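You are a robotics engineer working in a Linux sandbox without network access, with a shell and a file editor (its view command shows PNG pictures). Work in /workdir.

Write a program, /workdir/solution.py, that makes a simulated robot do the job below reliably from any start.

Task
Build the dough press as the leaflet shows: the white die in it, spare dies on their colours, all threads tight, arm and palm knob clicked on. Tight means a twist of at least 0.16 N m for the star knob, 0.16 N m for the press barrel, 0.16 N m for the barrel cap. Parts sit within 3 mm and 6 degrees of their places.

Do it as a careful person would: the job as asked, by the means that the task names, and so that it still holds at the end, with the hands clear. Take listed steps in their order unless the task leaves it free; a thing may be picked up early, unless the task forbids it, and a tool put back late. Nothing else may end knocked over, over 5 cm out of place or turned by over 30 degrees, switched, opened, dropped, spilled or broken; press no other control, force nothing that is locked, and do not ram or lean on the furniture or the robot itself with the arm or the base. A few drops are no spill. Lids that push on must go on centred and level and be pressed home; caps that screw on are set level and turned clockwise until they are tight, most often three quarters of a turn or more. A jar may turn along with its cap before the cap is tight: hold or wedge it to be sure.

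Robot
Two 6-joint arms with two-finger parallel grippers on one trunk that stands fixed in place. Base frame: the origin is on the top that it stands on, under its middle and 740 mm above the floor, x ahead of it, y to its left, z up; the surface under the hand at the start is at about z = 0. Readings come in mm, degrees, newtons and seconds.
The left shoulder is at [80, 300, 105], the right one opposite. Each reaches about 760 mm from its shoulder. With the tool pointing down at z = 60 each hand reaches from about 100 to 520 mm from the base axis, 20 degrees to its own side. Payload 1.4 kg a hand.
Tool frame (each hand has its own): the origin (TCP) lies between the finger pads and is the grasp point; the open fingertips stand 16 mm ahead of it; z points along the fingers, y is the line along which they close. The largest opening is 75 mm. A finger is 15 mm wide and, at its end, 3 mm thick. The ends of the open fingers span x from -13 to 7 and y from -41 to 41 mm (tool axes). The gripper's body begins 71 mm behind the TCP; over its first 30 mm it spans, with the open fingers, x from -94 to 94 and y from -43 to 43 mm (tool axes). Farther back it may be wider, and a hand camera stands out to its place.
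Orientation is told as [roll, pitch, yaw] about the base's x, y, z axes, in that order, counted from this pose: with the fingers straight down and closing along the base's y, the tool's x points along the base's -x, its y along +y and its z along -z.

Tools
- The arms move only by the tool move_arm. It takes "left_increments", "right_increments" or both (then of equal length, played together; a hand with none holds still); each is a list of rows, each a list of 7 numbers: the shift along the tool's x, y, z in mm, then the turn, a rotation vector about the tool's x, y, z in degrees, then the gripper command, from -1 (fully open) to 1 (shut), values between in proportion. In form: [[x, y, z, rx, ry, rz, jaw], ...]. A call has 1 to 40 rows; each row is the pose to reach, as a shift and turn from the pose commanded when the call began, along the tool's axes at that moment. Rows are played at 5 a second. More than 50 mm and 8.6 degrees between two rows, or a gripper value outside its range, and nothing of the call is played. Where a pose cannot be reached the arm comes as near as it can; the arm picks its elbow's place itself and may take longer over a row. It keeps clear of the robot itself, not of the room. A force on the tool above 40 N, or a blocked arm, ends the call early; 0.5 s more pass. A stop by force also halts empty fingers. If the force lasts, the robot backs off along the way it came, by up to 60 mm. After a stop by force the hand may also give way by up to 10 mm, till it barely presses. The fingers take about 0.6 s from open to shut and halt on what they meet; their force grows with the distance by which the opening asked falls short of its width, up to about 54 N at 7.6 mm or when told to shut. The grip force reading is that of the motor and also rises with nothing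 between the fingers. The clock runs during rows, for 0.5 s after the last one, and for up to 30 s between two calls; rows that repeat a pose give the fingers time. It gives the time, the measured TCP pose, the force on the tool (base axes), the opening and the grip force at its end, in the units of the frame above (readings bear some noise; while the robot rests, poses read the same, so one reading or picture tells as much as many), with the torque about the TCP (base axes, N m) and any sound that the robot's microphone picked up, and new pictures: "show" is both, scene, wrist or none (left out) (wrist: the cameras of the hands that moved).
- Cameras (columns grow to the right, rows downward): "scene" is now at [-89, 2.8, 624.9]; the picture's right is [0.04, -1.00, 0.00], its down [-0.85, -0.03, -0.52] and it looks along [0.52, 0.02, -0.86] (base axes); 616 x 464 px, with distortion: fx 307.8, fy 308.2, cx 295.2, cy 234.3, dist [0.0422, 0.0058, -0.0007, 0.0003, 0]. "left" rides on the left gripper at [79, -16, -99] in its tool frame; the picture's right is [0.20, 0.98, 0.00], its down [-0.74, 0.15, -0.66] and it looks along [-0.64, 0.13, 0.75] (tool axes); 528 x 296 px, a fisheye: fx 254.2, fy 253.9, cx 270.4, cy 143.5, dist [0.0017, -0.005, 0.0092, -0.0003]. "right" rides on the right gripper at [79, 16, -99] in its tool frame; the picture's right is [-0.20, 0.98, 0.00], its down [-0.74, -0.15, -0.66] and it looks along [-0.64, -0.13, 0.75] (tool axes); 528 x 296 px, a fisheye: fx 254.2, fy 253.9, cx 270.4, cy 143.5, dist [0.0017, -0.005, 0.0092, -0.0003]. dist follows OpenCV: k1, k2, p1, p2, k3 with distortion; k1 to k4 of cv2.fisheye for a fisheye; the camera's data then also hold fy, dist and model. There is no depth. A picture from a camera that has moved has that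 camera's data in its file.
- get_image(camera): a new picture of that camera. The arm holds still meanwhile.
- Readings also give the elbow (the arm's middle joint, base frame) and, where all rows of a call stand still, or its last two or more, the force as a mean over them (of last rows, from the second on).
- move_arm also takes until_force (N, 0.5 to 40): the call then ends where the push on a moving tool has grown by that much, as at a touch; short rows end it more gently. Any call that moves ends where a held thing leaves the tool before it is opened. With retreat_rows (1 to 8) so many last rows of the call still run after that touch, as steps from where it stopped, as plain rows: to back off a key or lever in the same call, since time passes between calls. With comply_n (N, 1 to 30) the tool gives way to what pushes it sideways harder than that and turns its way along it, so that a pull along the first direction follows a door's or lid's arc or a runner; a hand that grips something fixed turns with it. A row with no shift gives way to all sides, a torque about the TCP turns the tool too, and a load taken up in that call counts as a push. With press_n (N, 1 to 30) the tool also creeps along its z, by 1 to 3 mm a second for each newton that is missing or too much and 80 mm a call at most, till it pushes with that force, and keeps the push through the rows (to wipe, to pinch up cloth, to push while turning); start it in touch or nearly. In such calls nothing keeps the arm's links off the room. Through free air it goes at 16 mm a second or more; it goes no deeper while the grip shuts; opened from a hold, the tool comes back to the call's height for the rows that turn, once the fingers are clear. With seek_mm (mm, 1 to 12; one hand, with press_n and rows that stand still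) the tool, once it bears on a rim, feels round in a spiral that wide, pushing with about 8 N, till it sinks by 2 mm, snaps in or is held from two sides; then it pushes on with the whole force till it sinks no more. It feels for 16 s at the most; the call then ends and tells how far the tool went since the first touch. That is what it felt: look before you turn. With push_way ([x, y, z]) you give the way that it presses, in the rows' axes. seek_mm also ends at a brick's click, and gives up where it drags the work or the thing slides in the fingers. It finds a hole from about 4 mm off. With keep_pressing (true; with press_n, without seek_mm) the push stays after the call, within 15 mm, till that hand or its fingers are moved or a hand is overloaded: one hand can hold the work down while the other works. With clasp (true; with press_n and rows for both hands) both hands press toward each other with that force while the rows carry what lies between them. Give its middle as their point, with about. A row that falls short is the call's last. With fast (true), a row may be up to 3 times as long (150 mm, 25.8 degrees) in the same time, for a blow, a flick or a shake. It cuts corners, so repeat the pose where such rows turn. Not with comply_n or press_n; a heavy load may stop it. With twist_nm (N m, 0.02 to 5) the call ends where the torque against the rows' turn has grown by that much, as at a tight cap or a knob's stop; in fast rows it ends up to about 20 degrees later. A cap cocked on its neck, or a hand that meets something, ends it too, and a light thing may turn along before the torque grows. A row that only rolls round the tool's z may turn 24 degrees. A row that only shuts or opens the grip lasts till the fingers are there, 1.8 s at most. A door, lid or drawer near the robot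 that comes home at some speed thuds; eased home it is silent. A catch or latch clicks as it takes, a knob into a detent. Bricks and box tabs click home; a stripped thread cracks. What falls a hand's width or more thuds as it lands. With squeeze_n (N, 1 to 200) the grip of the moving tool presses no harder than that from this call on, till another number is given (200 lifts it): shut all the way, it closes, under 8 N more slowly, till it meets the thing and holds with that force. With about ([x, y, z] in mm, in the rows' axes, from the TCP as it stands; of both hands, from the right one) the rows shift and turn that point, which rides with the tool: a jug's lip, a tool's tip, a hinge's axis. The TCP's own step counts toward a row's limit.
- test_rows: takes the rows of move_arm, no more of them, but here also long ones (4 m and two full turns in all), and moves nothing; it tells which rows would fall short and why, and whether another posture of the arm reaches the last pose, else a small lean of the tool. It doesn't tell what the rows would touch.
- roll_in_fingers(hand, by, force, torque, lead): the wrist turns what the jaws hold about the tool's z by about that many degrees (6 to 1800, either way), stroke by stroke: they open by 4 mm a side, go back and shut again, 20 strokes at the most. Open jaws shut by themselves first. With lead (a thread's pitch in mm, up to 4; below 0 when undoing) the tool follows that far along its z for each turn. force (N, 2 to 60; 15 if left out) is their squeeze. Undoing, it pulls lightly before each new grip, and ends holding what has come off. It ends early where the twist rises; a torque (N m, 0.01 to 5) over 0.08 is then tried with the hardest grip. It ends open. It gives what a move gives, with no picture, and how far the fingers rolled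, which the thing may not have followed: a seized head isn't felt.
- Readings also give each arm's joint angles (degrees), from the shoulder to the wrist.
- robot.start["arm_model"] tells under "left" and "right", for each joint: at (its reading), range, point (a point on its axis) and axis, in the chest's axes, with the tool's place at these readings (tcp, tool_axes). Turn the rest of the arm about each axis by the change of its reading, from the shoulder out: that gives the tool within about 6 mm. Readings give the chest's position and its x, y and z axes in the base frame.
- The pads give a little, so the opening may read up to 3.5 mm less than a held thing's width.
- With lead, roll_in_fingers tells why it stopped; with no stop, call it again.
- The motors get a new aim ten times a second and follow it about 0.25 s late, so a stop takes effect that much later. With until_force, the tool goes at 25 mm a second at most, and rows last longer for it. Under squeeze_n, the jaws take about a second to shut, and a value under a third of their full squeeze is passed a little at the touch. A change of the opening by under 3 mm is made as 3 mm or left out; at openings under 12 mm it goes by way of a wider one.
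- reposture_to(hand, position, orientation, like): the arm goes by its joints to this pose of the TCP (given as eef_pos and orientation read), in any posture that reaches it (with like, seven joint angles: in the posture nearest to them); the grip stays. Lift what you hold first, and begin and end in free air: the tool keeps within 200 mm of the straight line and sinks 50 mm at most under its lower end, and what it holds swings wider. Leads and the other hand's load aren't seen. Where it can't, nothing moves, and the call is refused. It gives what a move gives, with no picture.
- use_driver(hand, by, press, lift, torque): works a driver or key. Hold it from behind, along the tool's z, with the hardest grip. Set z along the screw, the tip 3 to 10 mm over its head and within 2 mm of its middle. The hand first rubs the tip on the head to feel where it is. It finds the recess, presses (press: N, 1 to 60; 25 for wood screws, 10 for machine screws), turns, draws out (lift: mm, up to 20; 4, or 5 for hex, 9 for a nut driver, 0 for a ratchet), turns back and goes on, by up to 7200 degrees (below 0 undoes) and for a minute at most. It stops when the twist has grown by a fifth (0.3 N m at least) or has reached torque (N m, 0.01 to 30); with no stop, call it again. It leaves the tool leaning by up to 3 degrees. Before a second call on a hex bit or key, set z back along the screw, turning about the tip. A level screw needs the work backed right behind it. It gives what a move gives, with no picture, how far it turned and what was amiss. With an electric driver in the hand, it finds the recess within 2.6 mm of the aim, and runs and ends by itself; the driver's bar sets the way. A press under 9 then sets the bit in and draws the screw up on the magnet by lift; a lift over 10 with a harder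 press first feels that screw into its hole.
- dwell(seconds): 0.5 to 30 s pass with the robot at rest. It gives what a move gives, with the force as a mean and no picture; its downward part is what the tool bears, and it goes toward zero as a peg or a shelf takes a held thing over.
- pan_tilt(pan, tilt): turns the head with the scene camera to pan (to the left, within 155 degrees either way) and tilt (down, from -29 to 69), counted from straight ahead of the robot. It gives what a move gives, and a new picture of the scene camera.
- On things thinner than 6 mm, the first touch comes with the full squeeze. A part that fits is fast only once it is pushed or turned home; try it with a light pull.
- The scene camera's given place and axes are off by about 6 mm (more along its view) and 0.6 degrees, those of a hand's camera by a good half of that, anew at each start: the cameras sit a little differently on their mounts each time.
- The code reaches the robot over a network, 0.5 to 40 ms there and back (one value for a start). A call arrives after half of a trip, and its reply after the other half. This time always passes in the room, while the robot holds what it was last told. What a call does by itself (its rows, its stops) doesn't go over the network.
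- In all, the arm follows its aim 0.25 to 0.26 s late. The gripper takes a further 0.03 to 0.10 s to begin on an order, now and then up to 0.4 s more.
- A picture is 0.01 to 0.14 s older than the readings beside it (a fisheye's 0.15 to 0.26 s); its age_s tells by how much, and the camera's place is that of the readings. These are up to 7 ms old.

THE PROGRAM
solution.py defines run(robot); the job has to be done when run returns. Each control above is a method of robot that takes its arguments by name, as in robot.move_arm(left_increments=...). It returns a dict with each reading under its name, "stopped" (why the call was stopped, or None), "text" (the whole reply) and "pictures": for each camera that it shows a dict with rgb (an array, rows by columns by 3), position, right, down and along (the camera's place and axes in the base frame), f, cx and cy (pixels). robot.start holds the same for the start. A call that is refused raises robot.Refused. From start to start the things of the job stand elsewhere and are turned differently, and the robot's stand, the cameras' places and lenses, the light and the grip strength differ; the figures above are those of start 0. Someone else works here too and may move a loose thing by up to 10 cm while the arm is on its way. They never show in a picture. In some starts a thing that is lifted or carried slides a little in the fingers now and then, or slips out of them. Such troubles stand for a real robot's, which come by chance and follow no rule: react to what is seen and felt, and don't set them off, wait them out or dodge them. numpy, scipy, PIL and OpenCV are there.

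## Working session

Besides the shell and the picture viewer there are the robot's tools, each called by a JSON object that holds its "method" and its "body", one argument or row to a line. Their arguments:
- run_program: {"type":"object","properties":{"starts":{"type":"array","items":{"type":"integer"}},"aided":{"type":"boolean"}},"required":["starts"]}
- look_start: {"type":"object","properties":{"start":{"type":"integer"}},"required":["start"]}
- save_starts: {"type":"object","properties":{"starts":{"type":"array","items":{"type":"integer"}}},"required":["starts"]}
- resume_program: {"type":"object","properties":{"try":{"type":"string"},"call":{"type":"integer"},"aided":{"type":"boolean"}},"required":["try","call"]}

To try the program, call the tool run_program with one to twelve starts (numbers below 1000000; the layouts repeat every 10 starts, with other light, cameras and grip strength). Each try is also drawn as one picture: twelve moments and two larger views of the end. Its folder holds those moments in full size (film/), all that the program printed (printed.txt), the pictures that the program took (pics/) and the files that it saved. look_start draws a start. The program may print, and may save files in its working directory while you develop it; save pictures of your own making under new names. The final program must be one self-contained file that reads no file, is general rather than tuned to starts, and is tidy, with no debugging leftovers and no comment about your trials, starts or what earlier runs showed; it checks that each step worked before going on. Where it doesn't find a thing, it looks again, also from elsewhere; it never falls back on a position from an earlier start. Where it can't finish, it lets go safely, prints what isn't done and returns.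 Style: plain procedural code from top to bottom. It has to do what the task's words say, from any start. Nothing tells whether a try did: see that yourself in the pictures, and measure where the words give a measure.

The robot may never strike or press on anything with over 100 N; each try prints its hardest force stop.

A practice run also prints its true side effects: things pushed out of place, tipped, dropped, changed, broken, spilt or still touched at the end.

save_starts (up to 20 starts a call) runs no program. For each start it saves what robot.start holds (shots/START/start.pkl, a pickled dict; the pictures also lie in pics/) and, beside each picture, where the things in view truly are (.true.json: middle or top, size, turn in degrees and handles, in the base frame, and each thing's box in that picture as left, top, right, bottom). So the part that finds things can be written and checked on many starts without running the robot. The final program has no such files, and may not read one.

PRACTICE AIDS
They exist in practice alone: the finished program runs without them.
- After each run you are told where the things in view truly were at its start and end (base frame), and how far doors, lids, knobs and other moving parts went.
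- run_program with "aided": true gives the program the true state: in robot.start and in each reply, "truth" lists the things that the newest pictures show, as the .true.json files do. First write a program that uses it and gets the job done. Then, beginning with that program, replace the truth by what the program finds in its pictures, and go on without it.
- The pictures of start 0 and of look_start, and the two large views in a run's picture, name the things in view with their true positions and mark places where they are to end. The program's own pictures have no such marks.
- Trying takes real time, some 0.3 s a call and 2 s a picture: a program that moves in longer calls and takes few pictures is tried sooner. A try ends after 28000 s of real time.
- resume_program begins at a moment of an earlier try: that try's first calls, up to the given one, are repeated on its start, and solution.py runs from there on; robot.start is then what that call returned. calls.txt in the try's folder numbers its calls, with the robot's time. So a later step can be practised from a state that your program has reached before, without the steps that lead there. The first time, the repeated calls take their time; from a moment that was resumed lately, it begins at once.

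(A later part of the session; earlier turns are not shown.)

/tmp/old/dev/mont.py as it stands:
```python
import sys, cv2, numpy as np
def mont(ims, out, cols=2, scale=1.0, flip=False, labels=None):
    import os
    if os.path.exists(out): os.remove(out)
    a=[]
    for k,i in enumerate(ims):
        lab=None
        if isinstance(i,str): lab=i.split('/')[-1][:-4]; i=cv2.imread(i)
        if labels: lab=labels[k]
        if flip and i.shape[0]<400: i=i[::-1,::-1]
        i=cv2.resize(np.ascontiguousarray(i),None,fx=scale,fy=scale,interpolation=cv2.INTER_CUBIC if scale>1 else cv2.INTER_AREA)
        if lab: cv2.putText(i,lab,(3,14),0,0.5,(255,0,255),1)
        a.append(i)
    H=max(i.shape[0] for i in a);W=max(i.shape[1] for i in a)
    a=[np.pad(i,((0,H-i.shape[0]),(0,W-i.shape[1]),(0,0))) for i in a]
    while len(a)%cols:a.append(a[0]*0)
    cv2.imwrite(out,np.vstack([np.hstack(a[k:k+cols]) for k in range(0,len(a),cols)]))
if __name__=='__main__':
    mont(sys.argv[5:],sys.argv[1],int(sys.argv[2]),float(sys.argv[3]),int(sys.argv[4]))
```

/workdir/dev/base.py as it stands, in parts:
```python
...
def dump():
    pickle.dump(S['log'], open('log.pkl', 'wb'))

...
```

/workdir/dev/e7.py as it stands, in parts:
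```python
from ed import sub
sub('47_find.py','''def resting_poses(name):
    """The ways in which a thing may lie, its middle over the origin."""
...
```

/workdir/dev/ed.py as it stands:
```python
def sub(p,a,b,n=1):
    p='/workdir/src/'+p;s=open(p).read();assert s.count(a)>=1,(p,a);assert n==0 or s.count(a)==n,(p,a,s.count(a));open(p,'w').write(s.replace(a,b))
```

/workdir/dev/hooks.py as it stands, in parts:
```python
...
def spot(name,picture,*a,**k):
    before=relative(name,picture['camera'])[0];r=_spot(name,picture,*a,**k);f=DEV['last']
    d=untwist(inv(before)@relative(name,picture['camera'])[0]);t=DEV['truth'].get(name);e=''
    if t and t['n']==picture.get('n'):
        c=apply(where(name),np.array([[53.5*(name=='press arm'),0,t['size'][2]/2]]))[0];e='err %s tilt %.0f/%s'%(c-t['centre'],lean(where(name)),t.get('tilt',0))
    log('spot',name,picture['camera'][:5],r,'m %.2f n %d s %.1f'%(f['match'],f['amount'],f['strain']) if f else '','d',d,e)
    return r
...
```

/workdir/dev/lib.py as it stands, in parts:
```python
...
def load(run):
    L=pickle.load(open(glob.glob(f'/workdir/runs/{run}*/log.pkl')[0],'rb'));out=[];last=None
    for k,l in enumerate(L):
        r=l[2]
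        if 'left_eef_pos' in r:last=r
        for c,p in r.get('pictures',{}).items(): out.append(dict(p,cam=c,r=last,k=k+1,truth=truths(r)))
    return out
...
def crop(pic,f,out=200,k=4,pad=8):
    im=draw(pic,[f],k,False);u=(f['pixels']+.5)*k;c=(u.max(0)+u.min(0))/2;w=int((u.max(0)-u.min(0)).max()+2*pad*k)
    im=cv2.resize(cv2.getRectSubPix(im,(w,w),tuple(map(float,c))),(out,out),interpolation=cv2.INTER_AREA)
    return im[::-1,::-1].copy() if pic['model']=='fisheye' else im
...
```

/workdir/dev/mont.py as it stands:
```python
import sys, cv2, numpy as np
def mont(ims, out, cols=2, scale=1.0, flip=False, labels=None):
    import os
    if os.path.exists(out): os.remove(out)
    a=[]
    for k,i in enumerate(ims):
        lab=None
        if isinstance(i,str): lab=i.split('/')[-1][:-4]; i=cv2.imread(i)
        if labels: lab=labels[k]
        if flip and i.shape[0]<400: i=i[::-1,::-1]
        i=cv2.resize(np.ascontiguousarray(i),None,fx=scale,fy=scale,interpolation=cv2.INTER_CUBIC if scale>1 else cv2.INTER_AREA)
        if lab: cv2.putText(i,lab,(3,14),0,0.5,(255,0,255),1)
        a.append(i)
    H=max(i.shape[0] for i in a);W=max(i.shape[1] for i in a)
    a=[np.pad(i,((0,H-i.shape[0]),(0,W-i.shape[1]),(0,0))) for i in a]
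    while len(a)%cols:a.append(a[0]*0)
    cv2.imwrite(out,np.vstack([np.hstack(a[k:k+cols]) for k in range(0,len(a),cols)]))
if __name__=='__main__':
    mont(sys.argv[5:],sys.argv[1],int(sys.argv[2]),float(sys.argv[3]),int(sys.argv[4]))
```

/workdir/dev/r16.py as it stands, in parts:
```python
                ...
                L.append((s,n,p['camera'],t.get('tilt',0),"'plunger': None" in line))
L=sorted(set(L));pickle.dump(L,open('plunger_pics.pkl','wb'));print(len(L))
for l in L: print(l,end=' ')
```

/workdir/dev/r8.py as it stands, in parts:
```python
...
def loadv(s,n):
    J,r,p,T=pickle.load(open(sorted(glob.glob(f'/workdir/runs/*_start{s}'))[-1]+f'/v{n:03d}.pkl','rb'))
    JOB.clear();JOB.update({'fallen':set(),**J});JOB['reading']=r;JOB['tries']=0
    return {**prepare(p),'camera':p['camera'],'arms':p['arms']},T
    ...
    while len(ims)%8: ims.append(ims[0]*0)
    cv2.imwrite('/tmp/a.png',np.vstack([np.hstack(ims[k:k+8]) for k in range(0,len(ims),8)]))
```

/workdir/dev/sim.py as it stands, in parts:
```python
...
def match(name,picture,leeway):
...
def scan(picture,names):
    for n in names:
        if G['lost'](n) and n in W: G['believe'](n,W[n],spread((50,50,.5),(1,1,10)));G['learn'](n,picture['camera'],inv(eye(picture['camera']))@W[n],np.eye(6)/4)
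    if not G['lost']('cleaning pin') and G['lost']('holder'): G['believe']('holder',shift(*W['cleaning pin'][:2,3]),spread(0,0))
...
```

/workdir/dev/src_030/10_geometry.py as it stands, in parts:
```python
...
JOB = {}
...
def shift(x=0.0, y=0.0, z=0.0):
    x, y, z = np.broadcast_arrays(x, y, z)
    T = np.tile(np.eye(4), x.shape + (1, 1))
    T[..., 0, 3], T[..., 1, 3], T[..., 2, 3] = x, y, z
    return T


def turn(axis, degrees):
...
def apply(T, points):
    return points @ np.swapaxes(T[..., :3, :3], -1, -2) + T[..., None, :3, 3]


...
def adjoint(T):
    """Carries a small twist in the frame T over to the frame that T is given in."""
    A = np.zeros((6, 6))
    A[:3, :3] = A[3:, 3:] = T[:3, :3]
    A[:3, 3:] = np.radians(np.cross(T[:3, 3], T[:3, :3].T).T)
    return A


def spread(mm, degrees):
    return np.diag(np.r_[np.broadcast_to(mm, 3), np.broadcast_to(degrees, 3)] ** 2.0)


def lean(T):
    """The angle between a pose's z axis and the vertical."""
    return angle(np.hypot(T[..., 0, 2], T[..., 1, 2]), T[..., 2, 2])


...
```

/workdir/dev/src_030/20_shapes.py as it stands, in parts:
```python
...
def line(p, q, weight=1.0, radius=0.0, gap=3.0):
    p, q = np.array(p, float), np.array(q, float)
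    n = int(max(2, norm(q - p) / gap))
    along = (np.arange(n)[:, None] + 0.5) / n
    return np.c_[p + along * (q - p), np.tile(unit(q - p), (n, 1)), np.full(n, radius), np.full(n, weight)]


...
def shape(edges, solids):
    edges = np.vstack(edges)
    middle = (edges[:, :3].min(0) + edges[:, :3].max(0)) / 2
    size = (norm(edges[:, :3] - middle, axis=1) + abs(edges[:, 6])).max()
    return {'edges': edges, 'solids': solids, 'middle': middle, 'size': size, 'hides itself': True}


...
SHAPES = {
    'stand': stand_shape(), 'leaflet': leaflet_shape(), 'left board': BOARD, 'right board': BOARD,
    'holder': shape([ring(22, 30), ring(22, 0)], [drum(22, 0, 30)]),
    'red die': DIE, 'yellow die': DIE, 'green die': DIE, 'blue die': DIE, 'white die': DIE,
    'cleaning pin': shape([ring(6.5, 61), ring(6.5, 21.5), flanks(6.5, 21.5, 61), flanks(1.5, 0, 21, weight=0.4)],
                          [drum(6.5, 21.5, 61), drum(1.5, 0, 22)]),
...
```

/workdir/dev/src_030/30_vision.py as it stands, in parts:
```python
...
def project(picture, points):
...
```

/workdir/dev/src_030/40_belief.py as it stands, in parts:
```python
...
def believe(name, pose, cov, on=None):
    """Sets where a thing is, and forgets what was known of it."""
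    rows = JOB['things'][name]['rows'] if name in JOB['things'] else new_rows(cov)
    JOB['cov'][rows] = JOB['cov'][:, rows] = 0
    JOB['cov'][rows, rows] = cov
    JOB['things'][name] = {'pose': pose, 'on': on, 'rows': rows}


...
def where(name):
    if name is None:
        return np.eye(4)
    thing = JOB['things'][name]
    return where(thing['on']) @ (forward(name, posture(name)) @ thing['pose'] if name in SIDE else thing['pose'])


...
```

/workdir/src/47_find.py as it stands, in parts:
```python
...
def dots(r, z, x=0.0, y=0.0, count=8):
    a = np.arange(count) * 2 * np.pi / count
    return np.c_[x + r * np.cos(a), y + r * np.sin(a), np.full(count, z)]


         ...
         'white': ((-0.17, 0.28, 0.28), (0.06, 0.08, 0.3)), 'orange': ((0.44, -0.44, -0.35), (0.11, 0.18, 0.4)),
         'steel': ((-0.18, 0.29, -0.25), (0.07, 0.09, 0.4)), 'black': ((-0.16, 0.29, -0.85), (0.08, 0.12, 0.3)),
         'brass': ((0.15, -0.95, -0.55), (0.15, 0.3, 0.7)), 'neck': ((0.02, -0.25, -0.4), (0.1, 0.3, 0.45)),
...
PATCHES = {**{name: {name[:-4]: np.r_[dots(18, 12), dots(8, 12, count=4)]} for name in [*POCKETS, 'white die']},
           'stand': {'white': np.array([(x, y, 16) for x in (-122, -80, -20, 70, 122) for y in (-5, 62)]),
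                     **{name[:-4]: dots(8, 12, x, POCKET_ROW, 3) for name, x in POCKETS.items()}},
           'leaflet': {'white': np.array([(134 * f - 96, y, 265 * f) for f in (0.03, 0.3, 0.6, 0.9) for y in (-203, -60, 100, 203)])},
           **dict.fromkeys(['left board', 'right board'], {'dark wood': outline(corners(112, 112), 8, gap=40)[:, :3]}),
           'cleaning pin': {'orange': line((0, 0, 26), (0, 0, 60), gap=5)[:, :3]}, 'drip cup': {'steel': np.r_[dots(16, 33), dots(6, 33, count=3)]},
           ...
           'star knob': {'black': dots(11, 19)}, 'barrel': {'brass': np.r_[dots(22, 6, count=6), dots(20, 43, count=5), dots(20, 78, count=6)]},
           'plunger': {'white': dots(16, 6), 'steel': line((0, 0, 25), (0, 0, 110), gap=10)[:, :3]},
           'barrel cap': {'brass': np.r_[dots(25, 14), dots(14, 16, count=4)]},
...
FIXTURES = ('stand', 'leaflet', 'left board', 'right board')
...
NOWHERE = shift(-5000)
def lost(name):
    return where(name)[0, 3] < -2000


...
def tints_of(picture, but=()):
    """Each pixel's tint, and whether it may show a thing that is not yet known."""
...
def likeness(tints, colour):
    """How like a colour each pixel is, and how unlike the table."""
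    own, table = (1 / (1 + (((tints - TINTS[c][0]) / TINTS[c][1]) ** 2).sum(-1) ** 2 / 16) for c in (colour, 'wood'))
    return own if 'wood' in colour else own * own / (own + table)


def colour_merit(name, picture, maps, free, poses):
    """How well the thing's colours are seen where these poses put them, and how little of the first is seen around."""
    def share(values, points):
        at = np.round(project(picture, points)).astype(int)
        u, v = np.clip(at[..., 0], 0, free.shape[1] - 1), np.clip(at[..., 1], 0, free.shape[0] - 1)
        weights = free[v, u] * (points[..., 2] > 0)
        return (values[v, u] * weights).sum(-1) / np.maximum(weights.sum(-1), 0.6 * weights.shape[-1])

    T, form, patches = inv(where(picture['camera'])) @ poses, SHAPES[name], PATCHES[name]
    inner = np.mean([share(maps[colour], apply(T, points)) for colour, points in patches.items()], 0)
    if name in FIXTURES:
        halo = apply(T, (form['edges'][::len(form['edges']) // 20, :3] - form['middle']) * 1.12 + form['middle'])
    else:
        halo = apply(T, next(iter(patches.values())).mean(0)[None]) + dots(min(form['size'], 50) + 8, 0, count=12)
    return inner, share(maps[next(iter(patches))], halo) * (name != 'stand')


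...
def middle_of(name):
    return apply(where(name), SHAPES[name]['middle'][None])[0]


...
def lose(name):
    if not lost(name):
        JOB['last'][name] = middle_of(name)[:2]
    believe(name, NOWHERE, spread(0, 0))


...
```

```bash
cd /workdir/dev; export OMP_NUM_THREADS=1; cat > r17.py <<'EOF'
from r8 import *
import lib
L=pickle.load(open('plunger_pics.pkl','rb'));ims=[];seenk=set();OUT=[]
form=SHAPES['plunger']
for s,n,cam,tilt,none in L:
    pic,T=loadv(s,n);t=T['plunger'];eye=where(pic['camera'])
    key=(s,tuple(t['centre']),cam,tuple(np.round(eye[:3,2],1)))
    if key in seenk: continue
    seenk.add(key)
    lose('plunger');best=None
    for yaw in (range(0,360,20) if tilt else [0]):
        g=shift(*t['centre'])@turn('z',yaw)@turn('y',tilt)@shift(0,0,-57.5)
        c=adjoint(inv(g)@shift(*t['centre']));believe('plunger',g,c@spread(1.5,(2,2,8 if tilt else 1))@c.T)
        f=match('plunger',pic,0)
        if f and (best is None or f['match']*f['amount']**.3>best['match']*best['amount']**.3): best=f
    lose('plunger')
    if not best: continue
    tints,free=tints_of(pic,['stand'])
    P=best['pose'];at=lambda pts:np.clip(np.round(project(pic,apply(P,pts))).astype(int),0,np.array(free.shape[::-1])-1)
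    a,b=at(PATCHES['plunger']['white']),at(PATCHES['plunger']['steel'])
    maps={c:likeness(tints,c) for c in PATCHES['plunger']}
    inner,outer=colour_merit('plunger',pic,maps,free,eye@P)
    print(s,n,cam[:5],tilt,'miss' if none else 'FOUND','m %.2f n %d'%(best['match'],best['amount']),'piston',np.median(tints[a[:,1],a[:,0]],0),'%.2f'%maps['white'][a[:,1],a[:,0]].mean(),'free %.1f'%free[a[:,1],a[:,0]].mean(),'rod',np.median(tints[b[:,1],b[:,0]],0),'%.2f'%maps['steel'][b[:,1],b[:,0]].mean(),'free %.1f'%free[b[:,1],b[:,0]].mean(),'in %.2f out %.2f'%(inner,outer))
    OUT.append((s,n,eye@P,best['match'],best['amount']))
    im=crop(pic,best,160);cv2.putText(im,'%d:%d'%(s,n),(3,15),0,.5,(0,0,255));ims.append(im)
while len(ims)%10: ims.append(ims[0]*0)
cv2.imwrite('/tmp/a.png',np.vstack([np.hstack(ims[k:k+10]) for k in range(0,len(ims),10)]))
pickle.dump(OUT,open('plunger_true.pkl','wb'))
EOF
time python3 r17.py
```

```text
256 625 scene 100 FOUND m 0.73 n 113 piston [-0.14  0.24  0.19] 0.90 free 1.0 rod [-0.1   0.18 -0.08] 0.39 free 1.0 in 0.65 out 0.00
256 628 right 100 FOUND m 0.61 n 124 piston [-0.15  0.23  0.23] 0.84 free 1.0 rod [-0.14  0.2  -0.05] 0.75 free 1.0 in 0.80 out 0.00
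256 635 right 100 FOUND m 0.63 n 118 piston [-0.14  0.23  0.04] 0.78 free 1.0 rod [-0.12  0.21 -0.12] 0.71 free 1.0 in 0.75 out 0.00
256 651 right 100 FOUND m 0.67 n 127 piston [-0.16  0.24  0.38] 0.87 free 1.0 rod [-0.14  0.23  0.01] 0.83 free 1.0 in 0.85 out 0.00
256 658 right 100 FOUND m 0.69 n 121 piston [-0.15  0.22  0.13] 0.79 free 1.0 rod [-0.13  0.21 -0.1 ] 0.78 free 1.0 in 0.79 out 0.00
291 37 scene 0 miss m 0.90 n 155 piston [-0.18  0.28  0.45] 0.93 free 1.0 rod [-0.04  0.11 -0.33] 0.12 free 0.9 in 0.52 out 0.29
291 38 scene 0 miss m 0.89 n 155 piston [-0.18  0.28  0.45] 0.85 free 1.0 rod [-0.05  0.13 -0.29] 0.13 free 0.8 in 0.49 out 0.31
291 39 scene 0 miss m 0.89 n 154 piston [-0.18  0.28  0.45] 0.90 free 1.0 rod [-0.04  0.1  -0.31] 0.15 free 0.8 in 0.51 out 0.27
291 49 left  0 FOUND m 0.85 n 131 piston [-0.18  0.29  0.63] 0.87 free 0.8 rod [-0.05  0.12 -0.18] 0.24 free 1.0 in 0.56 out 0.01
291 53 right 0 FOUND m 0.79 n 153 piston [-0.23  0.27  0.16] 0.85 free 1.0 rod [-0.09  0.21 -0.54] 0.55 free 0.9 in 0.70 out 0.13
291 154 scene 100 miss m 0.77 n 121 piston [-0.14  0.23  0.2 ] 0.86 free 1.0 rod [-0.11  0.2  -0.17] 0.62 free 1.0 in 0.74 out 0.15
291 155 scene 100 miss m 0.76 n 120 piston [-0.14  0.24  0.2 ] 0.87 free 1.0 rod [-0.1   0.21 -0.19] 0.64 free 1.0 in 0.76 out 0.23
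291 156 scene 100 miss m 0.79 n 120 piston [-0.14  0.24  0.24] 0.88 free 1.0 rod [-0.11  0.19 -0.19] 0.61 free 1.0 in 0.74 out 0.27
291 159 right 100 miss m 0.58 n 73 piston [-0.24  0.32 -0.38] 0.31 free 0.0 rod [-0.03  0.09 -0.14] 0.02 free 0.0 in 0.00 out 0.07
291 163 left  100 miss m 0.38 n 8 piston [-0.18  0.31  0.23] 0.82 free 0.0 rod [-0.16  0.26 -0.64] 0.67 free 0.0 in 0.03 out 0.13
291 165 left  100 FOUND m 0.74 n 97 piston [-0.14  0.25  0.38] 0.91 free 0.8 rod [-0.13  0.24  0.03] 0.71 free 1.0 in 0.81 out 0.14
291 169 right 100 FOUND m 0.65 n 131 piston [-0.15  0.25  0.25] 0.93 free 1.0 rod [-0.15  0.26 -0.05] 0.92 free 1.0 in 0.92 out 0.05
291 259 scene 96 FOUND m 0.69 n 150 piston [-0.18  0.28  0.49] 0.94 free 1.0 rod [-0.19  0.34  0.27] 0.80 free 1.0 in 0.87 out 0.22
291 263 left  96 miss m 0.63 n 153 piston [-0.1   0.16 -0.12] 0.35 free 1.0 rod [-0.22  0.38  0.73] 0.33 free 1.0 in 0.34 out 0.18
291 381 scene 96 miss m 0.76 n 150 piston [-0.17  0.27  0.52] 0.93 free 1.0 rod [-0.19  0.34  0.35] 0.65 free 1.0 in 0.79 out 0.28
291 382 scene 96 FOUND m 0.70 n 149 piston [-0.18  0.27  0.5 ] 0.92 free 1.0 rod [-0.18  0.34  0.13] 0.84 free 1.0 in 0.88 out 0.23
291 386 left  96 miss m 0.65 n 149 piston [-0.1   0.17 -0.21] 0.32 free 1.0 rod [-0.22  0.38  0.54] 0.39 free 1.0 in 0.36 out 0.24
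291 552 scene 95 miss m 0.67 n 150 piston [-0.16  0.26  0.48] 0.90 free 1.0 rod [-0.2   0.35  0.54] 0.44 free 0.5 in 0.66 out 0.34
291 553 scene 95 miss m 0.70 n 149 piston [-0.17  0.26  0.46] 0.86 free 1.0 rod [-0.17  0.32  0.17] 0.80 free 0.6 in 0.83 out 0.30
291 554 scene 95 miss m 0.68 n 150 piston [-0.17  0.27  0.52] 0.90 free 1.0 rod [-0.2   0.35  0.47] 0.50 free 0.5 in 0.70 out 0.50
291 560 right 95 FOUND m 0.70 n 154 piston [-0.11  0.15 -0.18] 0.23 free 1.0 rod [-0.2   0.34  0.17] 0.84 free 0.5 in 0.47 out 0.01
291 564 left  95 miss m 0.62 n 131 piston [-0.13  0.2   0.17] 0.72 free 1.0 rod [-0.17  0.3   0.12] 0.91 free 0.6 in 0.82 out 0.18
291 583 scene 95 miss m 0.72 n 150 piston [-0.17  0.27  0.44] 0.89 free 1.0 rod [-0.19  0.35  0.35] 0.66 free 0.5 in 0.70 out 0.17
291 584 scene 95 miss m 0.68 n 149 piston [-0.17  0.26  0.46] 0.82 free 1.0 rod [-0.19  0.34  0.33] 0.73 free 0.5 in 0.75 out 0.26
291 585 scene 95 miss m 0.73 n 149 piston [-0.17  0.27  0.47] 0.80 free 1.0 rod [-0.18  0.32  0.23] 0.82 free 0.5 in 0.77 out 0.24
291 591 left  95 miss m 0.71 n 153 piston [-0.12  0.2  -0.39] 0.24 free 1.0 rod [-0.18  0.31  0.15] 0.89 free 0.6 in 0.52 out 0.13
291 595 left  95 miss m 0.55 n 82 piston [-0.15  0.24  0.41] 0.73 free 1.0 rod [-0.12  0.21  0.05] 0.35 free 0.0 in 0.37 out 0.02
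291 597 left  95 miss m 0.58 n 99 piston [-0.13  0.21  0.15] 0.78 free 0.7 rod [-0.19  0.34  0.41] 0.62 free 0.5 in 0.65 out 0.03
291 618 left  95 miss m 0.59 n 38 piston [-0.19  0.32  0.62] 0.57 free 0.0 rod [-0.18  0.33  0.35] 0.67 free 0.5 in 0.25 out 0.00
291 622 left  95 miss m 0.59 n 108 piston [-0.1   0.17  0.19] 0.42 free 1.0 rod [-0.17  0.31  0.18] 0.86 free 0.3 in 0.47 out 0.13
291 624 left  95 miss m 0.72 n 59 piston [-0.14  0.27  0.14] 0.59 free 0.0 rod [-0.02  0.06 -0.24] 0.07 free 0.9 in 0.04 out 0.12
294 36 scene 0 miss m 0.79 n 155 piston [-0.18  0.29  0.31] 0.91 free 1.0 rod [-0.02  0.08 -0.3 ] 0.11 free 1.0 in 0.51 out 0.00
294 37 scene 0 miss m 0.77 n 154 piston [-0.18  0.29  0.3 ] 0.85 free 1.0 rod [-0.01  0.05 -0.37] 0.09 free 1.0 in 0.47 out 0.00
294 38 scene 0 FOUND m 0.80 n 154 piston [-0.18  0.29  0.31] 0.87 free 1.0 rod [-0.01  0.05 -0.34] 0.07 free 1.0 in 0.47 out 0.00
294 156 scene 0 miss m 0.85 n 155 piston [-0.18  0.28  0.41] 0.94 free 1.0 rod [ 0.05  0.02 -0.54] 0.11 free 1.0 in 0.52 out 0.00
294 157 scene 0 miss m 0.81 n 155 piston [-0.17  0.28  0.36] 0.95 free 1.0 rod [ 0.06  0.06 -0.54] 0.15 free 1.0 in 0.55 out 0.00
294 158 scene 0 miss m 0.86 n 154 piston [-0.18  0.28  0.39] 0.95 free 1.0 rod [ 0.06  0.01 -0.59] 0.12 free 1.0 in 0.53 out 0.00
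294 164 right 0 miss m 0.79 n 54 piston [-0.15  0.26  0.48] 0.84 free 0.6 rod [ 0.09  0.05 -0.25] 0.07 free 0.0 in 0.46 out 0.00
294 170 left  0 miss m 0.85 n 133 piston [-0.15  0.25  0.6 ] 0.84 free 0.8 rod [ 0.02  0.05 -0.24] 0.01 free 1.0 in 0.44 out 0.00
294 174 right 0 FOUND m 0.85 n 143 piston [-0.15  0.26  0.46] 0.89 free 1.0 rod [ 0.08 -0.   -0.51] 0.14 free 1.0 in 0.51 out 0.00
294 176 right 0 FOUND m 0.83 n 153 piston [-0.15  0.26  0.42] 0.88 free 1.0 rod [ 0.07 -0.   -0.45] 0.07 free 0.9 in 0.47 out 0.00
294 255 scene 0 miss m 0.81 n 155 piston [-0.17  0.28  0.32] 0.95 free 1.0 rod [ 0.03  0.01 -0.58] 0.04 free 1.0 in 0.50 out 0.00
294 256 scene 0 miss m 0.83 n 155 piston [-0.17  0.28  0.28] 0.95 free 1.0 rod [ 0.03  0.04 -0.53] 0.12 free 1.0 in 0.54 out 0.00
294 257 scene 0 miss m 0.83 n 154 piston [-0.17  0.28  0.25] 0.96 free 1.0 rod [ 0.07 -0.   -0.61] 0.13 free 1.0 in 0.55 out 0.00
294 281 left  0 FOUND m 0.82 n 154 piston [-0.18  0.3   0.34] 0.96 free 1.0 rod [-0.04  0.16 -0.27] 0.19 free 1.0 in 0.57 out 0.00
294 285 right 0 miss m 0.82 n 153 piston [-0.14  0.24  0.52] 0.78 free 1.0 rod [ 0.07 -0.03 -0.54] 0.07 free 1.0 in 0.42 out 0.00
294 364 scene 85 FOUND m 0.75 n 154 piston [-0.17  0.27  0.04] 0.86 free 1.0 rod [-0.15  0.27  0.07] 0.88 free 1.0 in 0.87 out 0.13
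294 369 right 85 FOUND m 0.64 n 154 piston [-0.14  0.25  0.17] 0.85 free 1.0 rod [-0.16  0.3   0.26] 0.66 free 1.0 in 0.76 out 0.05
297 39 scene 100 FOUND m 0.82 n 127 piston [-0.14  0.22  0.28] 0.62 free 1.0 rod [-0.16  0.31  0.18] 0.85 free 1.0 in 0.73 out 0.00
297 43 right 100 FOUND m 0.61 n 145 piston [-0.15  0.25  0.2 ] 0.85 free 1.0 rod [-0.18  0.32  0.28] 0.76 free 1.0 in 0.80 out 0.24
297 163 scene 104 FOUND m 0.84 n 124 piston [-0.18  0.28  0.53] 0.93 free 1.0 rod [-0.12  0.23 -0.07] 0.68 free 1.0 in 0.81 out 0.00
297 167 right 104 FOUND m 0.74 n 123 piston [-0.17  0.27  0.46] 0.93 free 1.0 rod [-0.15  0.26  0.12] 0.85 free 1.0 in 0.89 out 0.00
299 54 scene 0 miss m 0.85 n 155 piston [-0.17  0.26  0.3 ] 0.95 free 1.0 rod [ 0.09 -0.01 -0.61] 0.02 free 1.0 in 0.49 out 0.00
299 55 scene 0 miss m 0.82 n 155 piston [-0.18  0.25  0.26] 0.94 free 1.0 rod [ 0.09 -0.02 -0.61] 0.08 free 1.0 in 0.51 out 0.00
299 56 scene 0 miss m 0.86 n 154 piston [-0.18  0.27  0.3 ] 0.96 free 1.0 rod [ 0.03  0.07 -0.49] 0.13 free 1.0 in 0.54 out 0.00
299 62 right 0 miss m 0.91 n 23 piston [-0.16  0.26  0.37] 0.95 free 0.2 rod [-0.05  0.18 -0.02] 0.37 free 0.0 in 0.17 out 0.00
299 66 left  0 FOUND m 0.90 n 108 piston [-0.16  0.29  0.51] 0.90 free 1.0 rod [-0.03  0.16 -0.19] 0.20 free 0.5 in 0.46 out 0.00
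299 70 right 0 miss m 0.76 n 153 piston [-0.16  0.25  0.27] 0.93 free 1.0 rod [ 0.04  0.04 -0.52] 0.10 free 1.0 in 0.51 out 0.00
299 148 scene 89 FOUND m 0.90 n 127 piston [-0.15  0.24  0.17] 0.75 free 0.9 rod [-0.16  0.28  0.14] 0.89 free 0.7 in 0.82 out 0.09
299 152 right 89 miss m 0.69 n 141 piston [-0.13  0.19 -0.1 ] 0.38 free 1.0 rod [-0.2   0.34  0.42] 0.60 free 0.8 in 0.46 out 0.00
299 160 right 89 miss m 0.70 n 141 piston [-0.11  0.17 -0.18] 0.32 free 1.0 rod [-0.2   0.35  0.47] 0.58 free 0.8 in 0.41 out 0.00
299 165 scene 89 miss m 0.90 n 128 piston [-0.15  0.24  0.13] 0.76 free 0.9 rod [-0.16  0.29  0.17] 0.86 free 0.8 in 0.80 out 0.01
299 166 scene 89 miss m 0.89 n 127 piston [-0.15  0.24  0.19] 0.80 free 0.9 rod [-0.16  0.3   0.17] 0.87 free 0.8 in 0.83 out 0.02
299 172 right 89 miss m 0.72 n 44 piston [ 0.06  0.09 -0.31] 0.00 free 0.0 rod [-0.15  0.27  0.2 ] 0.57 free 0.4 in 0.28 out 0.00
299 176 left  89 miss m 0.82 n 93 piston [-0.1   0.23  0.11] 0.67 free 0.4 rod [-0.11  0.23  0.15] 0.56 free 0.0 in 0.22 out 0.00
299 178 left  89 FOUND m 0.85 n 101 piston [-0.1   0.22  0.09] 0.63 free 0.6 rod [-0.12  0.24  0.23] 0.58 free 0.2 in 0.39 out 0.00
299 182 right 89 miss m 0.77 n 129 piston [-0.16  0.26  0.42] 0.87 free 0.8 rod [-0.14  0.25 -0.03] 0.88 free 0.6 in 0.88 out 0.00
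real	1m22.286s
user	1m21.133s
sys	0m1.268s
```

View /tmp/a.png

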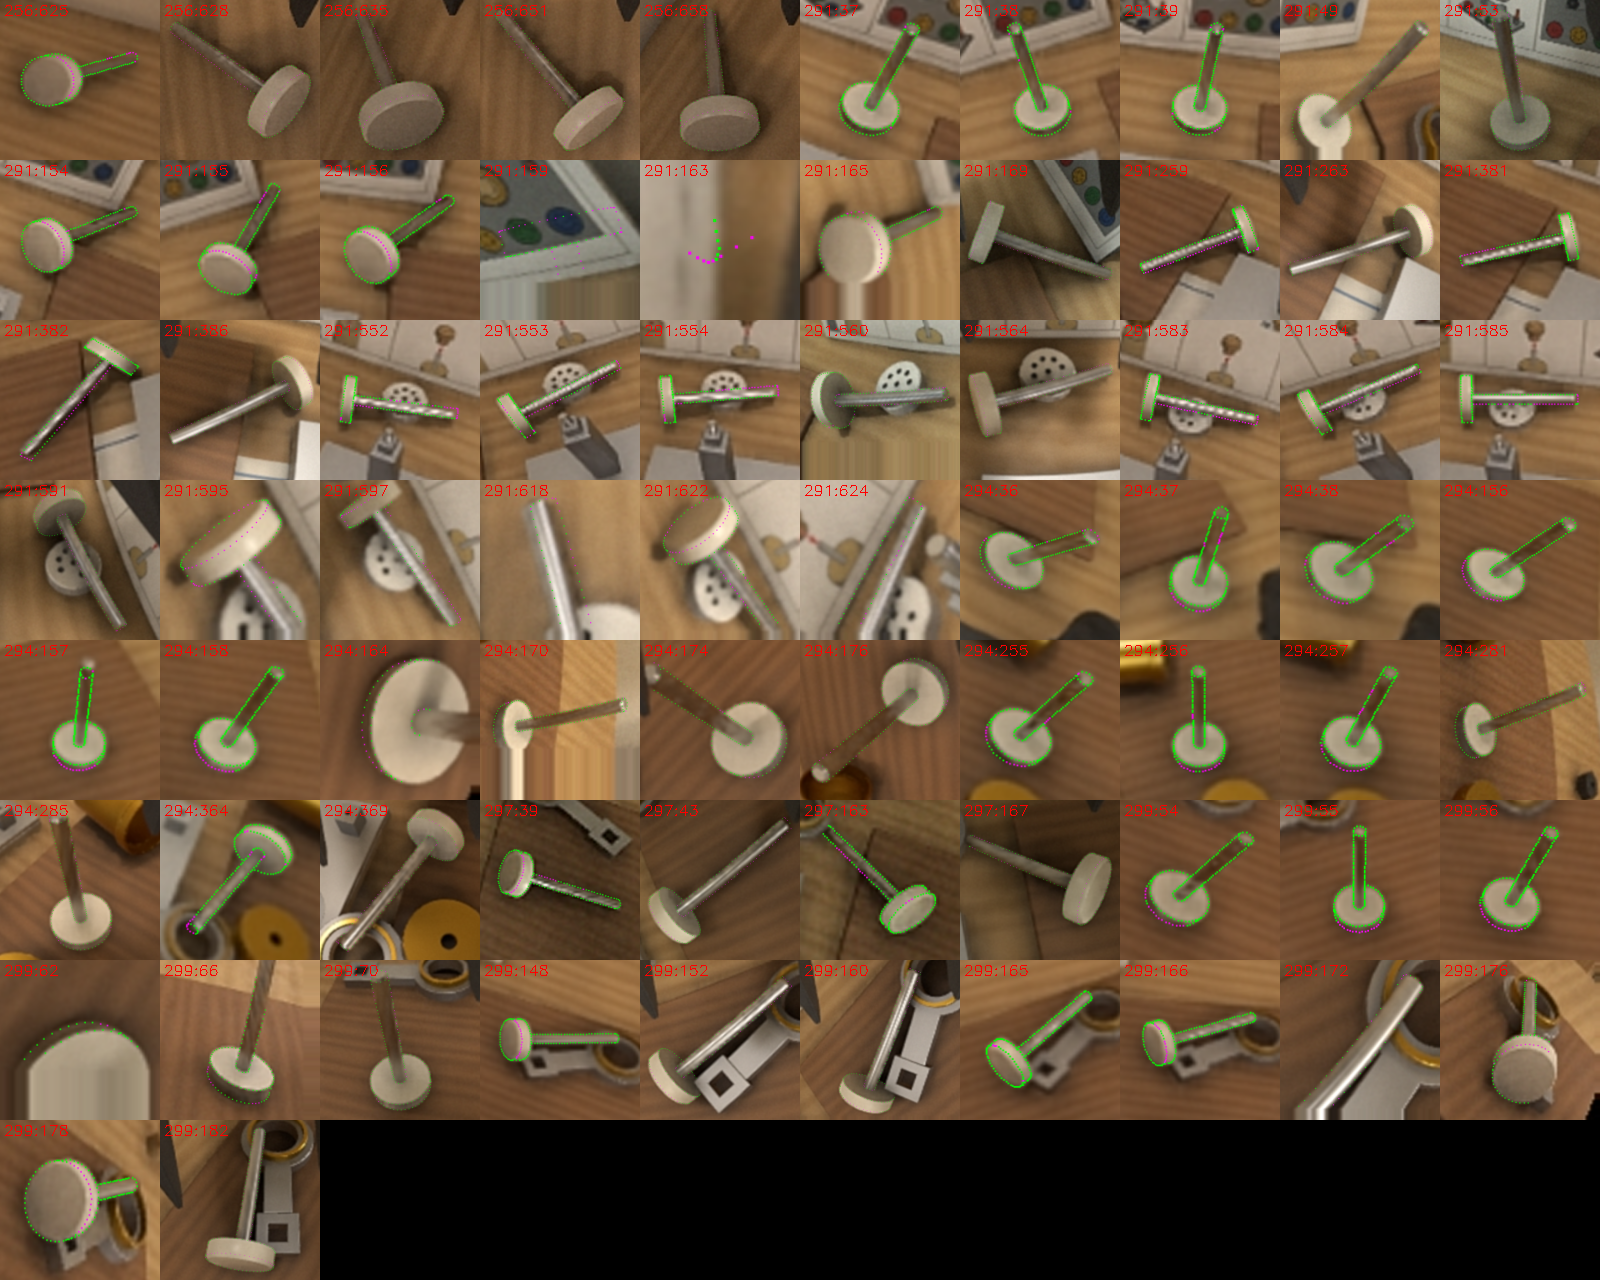

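```bash
cd /workdir/dev; export OMP_NUM_THREADS=1; cat > r18.py <<'EOF'
from r8 import *
import lib
from multiprocessing import Pool
def one(a):
    s,n,P,m,amount=a
    pic,T=loadv(s,n);t=T['plunger'];JOB['not at']={};believe('plunger',NOWHERE,spread(0,0));JOB['fallen'].add('plunger')
    t0=time.time();scan(pic,['plunger']);dt=time.time()-t0
    if lost('plunger'): r='miss' if amount>100 else 'hidden'
    else:
        d=norm(middle_of('plunger')[:2]-t['centre'][:2]);a=np.degrees(np.arccos(np.clip(where('plunger')[:3,2]@P[:3,2],-1,1)))
        r='ok' if d<16 and a<16 else 'FALSE %.0f mm %.0f deg %s'%(d,a,middle_of('plunger').round())
    return s,n,pic['camera'][:5],t.get('tilt',0),r,dt
if __name__=='__main__':
    R=Pool(2).map(one,pickle.load(open('plunger_true.pkl','rb')),1)
    for r in R:
        if r[4] not in('ok','hidden'): print(r[:5])
    print({k:sum(r[4][:2]==k[:2] for r in R) for k in('ok','miss','hidden','FALSE')},'time %.1f'%np.mean([r[5] for r in R]))
EOF
time python3 r18.py | tail -60 | tr '\n' ' '
```

```text
(291, 37, 'scene', 0, 'miss') (291, 38, 'scene', 0, 'miss') (291, 39, 'scene', 0, 'miss') (291, 154, 'scene', 100, 'miss') (291, 155, 'scene', 100, 'miss') (291, 156, 'scene', 100, 'miss') (291, 263, 'left ', 96, 'miss') (291, 381, 'scene', 96, 'miss') (291, 386, 'left ', 96, 'miss') (291, 552, 'scene', 95, 'miss') (291, 553, 'scene', 95, 'miss') (291, 554, 'scene', 95, 'miss') (291, 564, 'left ', 95, 'miss') (291, 583, 'scene', 95, 'miss') (291, 584, 'scene', 95, 'miss') (291, 585, 'scene', 95, 'miss') (291, 622, 'left ', 95, 'miss') (294, 37, 'scene', 0, 'miss') (294, 156, 'scene', 0, 'miss') (294, 157, 'scene', 0, 'miss') (294, 158, 'scene', 0, 'miss') (294, 170, 'left ', 0, 'miss') (294, 255, 'scene', 0, 'miss') (294, 256, 'scene', 0, 'miss')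 (294, 257, 'scene', 0, 'miss') (294, 281, 'left ', 0, 'FALSE 16 mm 2 deg [ 279. -176.   65.]') (294, 285, 'right', 0, 'miss') (294, 364, 'scene', 85, 'FALSE 20 mm 1 deg [284. -95.  19.]') (299, 54, 'scene', 0, 'miss') (299, 55, 'scene', 0, 'miss') (299, 56, 'scene', 0, 'miss') (299, 70, 'right', 0, 'miss') (299, 152, 'right', 89, 'miss') (299, 160, 'right', 89, 'miss') (299, 178, 'left ', 89, 'FALSE 15 mm 21 deg [ 392. -190.   22.]') {'ok': 27, 'miss': 32, 'hidden': 10, 'FALSE': 3} time 5.4 
real	3m16.369s
user	6m20.289s
sys	0m2.695s
```

```bash
cd /workdir/dev; export OMP_NUM_THREADS=1; cp -r ../src src_031; cat > /tmp/e.py <<'EOF'
from ed import sub
sub('47_find.py',"""'steel': ((-0.18, 0.29, -0.25), (0.07, 0.09, 0.4)), 'black'""","""'piston': ((-0.15, 0.24, 0.22), (0.06, 0.08, 0.4)), 'rod': ((-0.17, 0.29, 0.15), (0.07, 0.1, 0.5)),
         'steel': ((-0.18, 0.29, -0.25), (0.07, 0.09, 0.4)), 'black'""")
sub('47_find.py',"""{'white': dots(16, 6), 'steel': line(""","""{'piston': dots(16, 6), 'rod': line(""")
sub('47_find.py','''    """How well the thing's colours are seen where these poses put them, and how little of the first is seen around."""
''','''    """How well the thing's colours are seen where these poses put them, and how much of the first is seen around.

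    The plunger's rod shows its colour only when it lies; upright it mirrors the table.
    """
''')
sub('47_find.py',"""    inner = np.mean([share(maps[colour], apply(T, points)) for colour, points in patches.items()], 0)
    if name in FIXTURES:
""","""    shares = [share(maps[colour], apply(T, points)) for colour, points in patches.items()]
    inner = np.mean(shares, 0)
    if name == 'plunger':
        inner = np.where(lean(poses) < 45, 0.8 * shares[0], inner)
        halo = apply(T, np.r_[dots(34, 6), list(itertools.product([0], (-16, 16), (40, 60, 80, 100)))])
    elif name in FIXTURES:
""")
EOF
PYTHONPATH=. python3 /tmp/e.py; time python3 r18.py | tail -60 | tr '\n' ' '
```

```text
(291, 552, 'scene', 95, 'miss') (291, 553, 'scene', 95, 'miss') (291, 554, 'scene', 95, 'miss') (291, 560, 'right', 95, 'miss') (291, 564, 'left ', 95, 'miss') (291, 583, 'scene', 95, 'miss') (291, 584, 'scene', 95, 'miss') (291, 585, 'scene', 95, 'miss') (291, 591, 'left ', 95, 'miss') (291, 622, 'left ', 95, 'miss') (294, 170, 'left ', 0, 'FALSE 18 mm 2 deg [ 303. -255.   65.]') (294, 281, 'left ', 0, 'FALSE 16 mm 2 deg [ 279. -176.   65.]') (294, 364, 'scene', 85, 'FALSE 20 mm 1 deg [284. -96.  18.]') (299, 152, 'right', 89, 'miss') (299, 160, 'right', 89, 'miss') (299, 176, 'left ', 89, 'FALSE 30 mm 26 deg [ 368. -170.   24.]') {'ok': 48, 'miss': 12, 'hidden': 8, 'FALSE': 4} time 3.8 
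real	2m20.154s
user	4m27.104s
sys	0m3.582s
```

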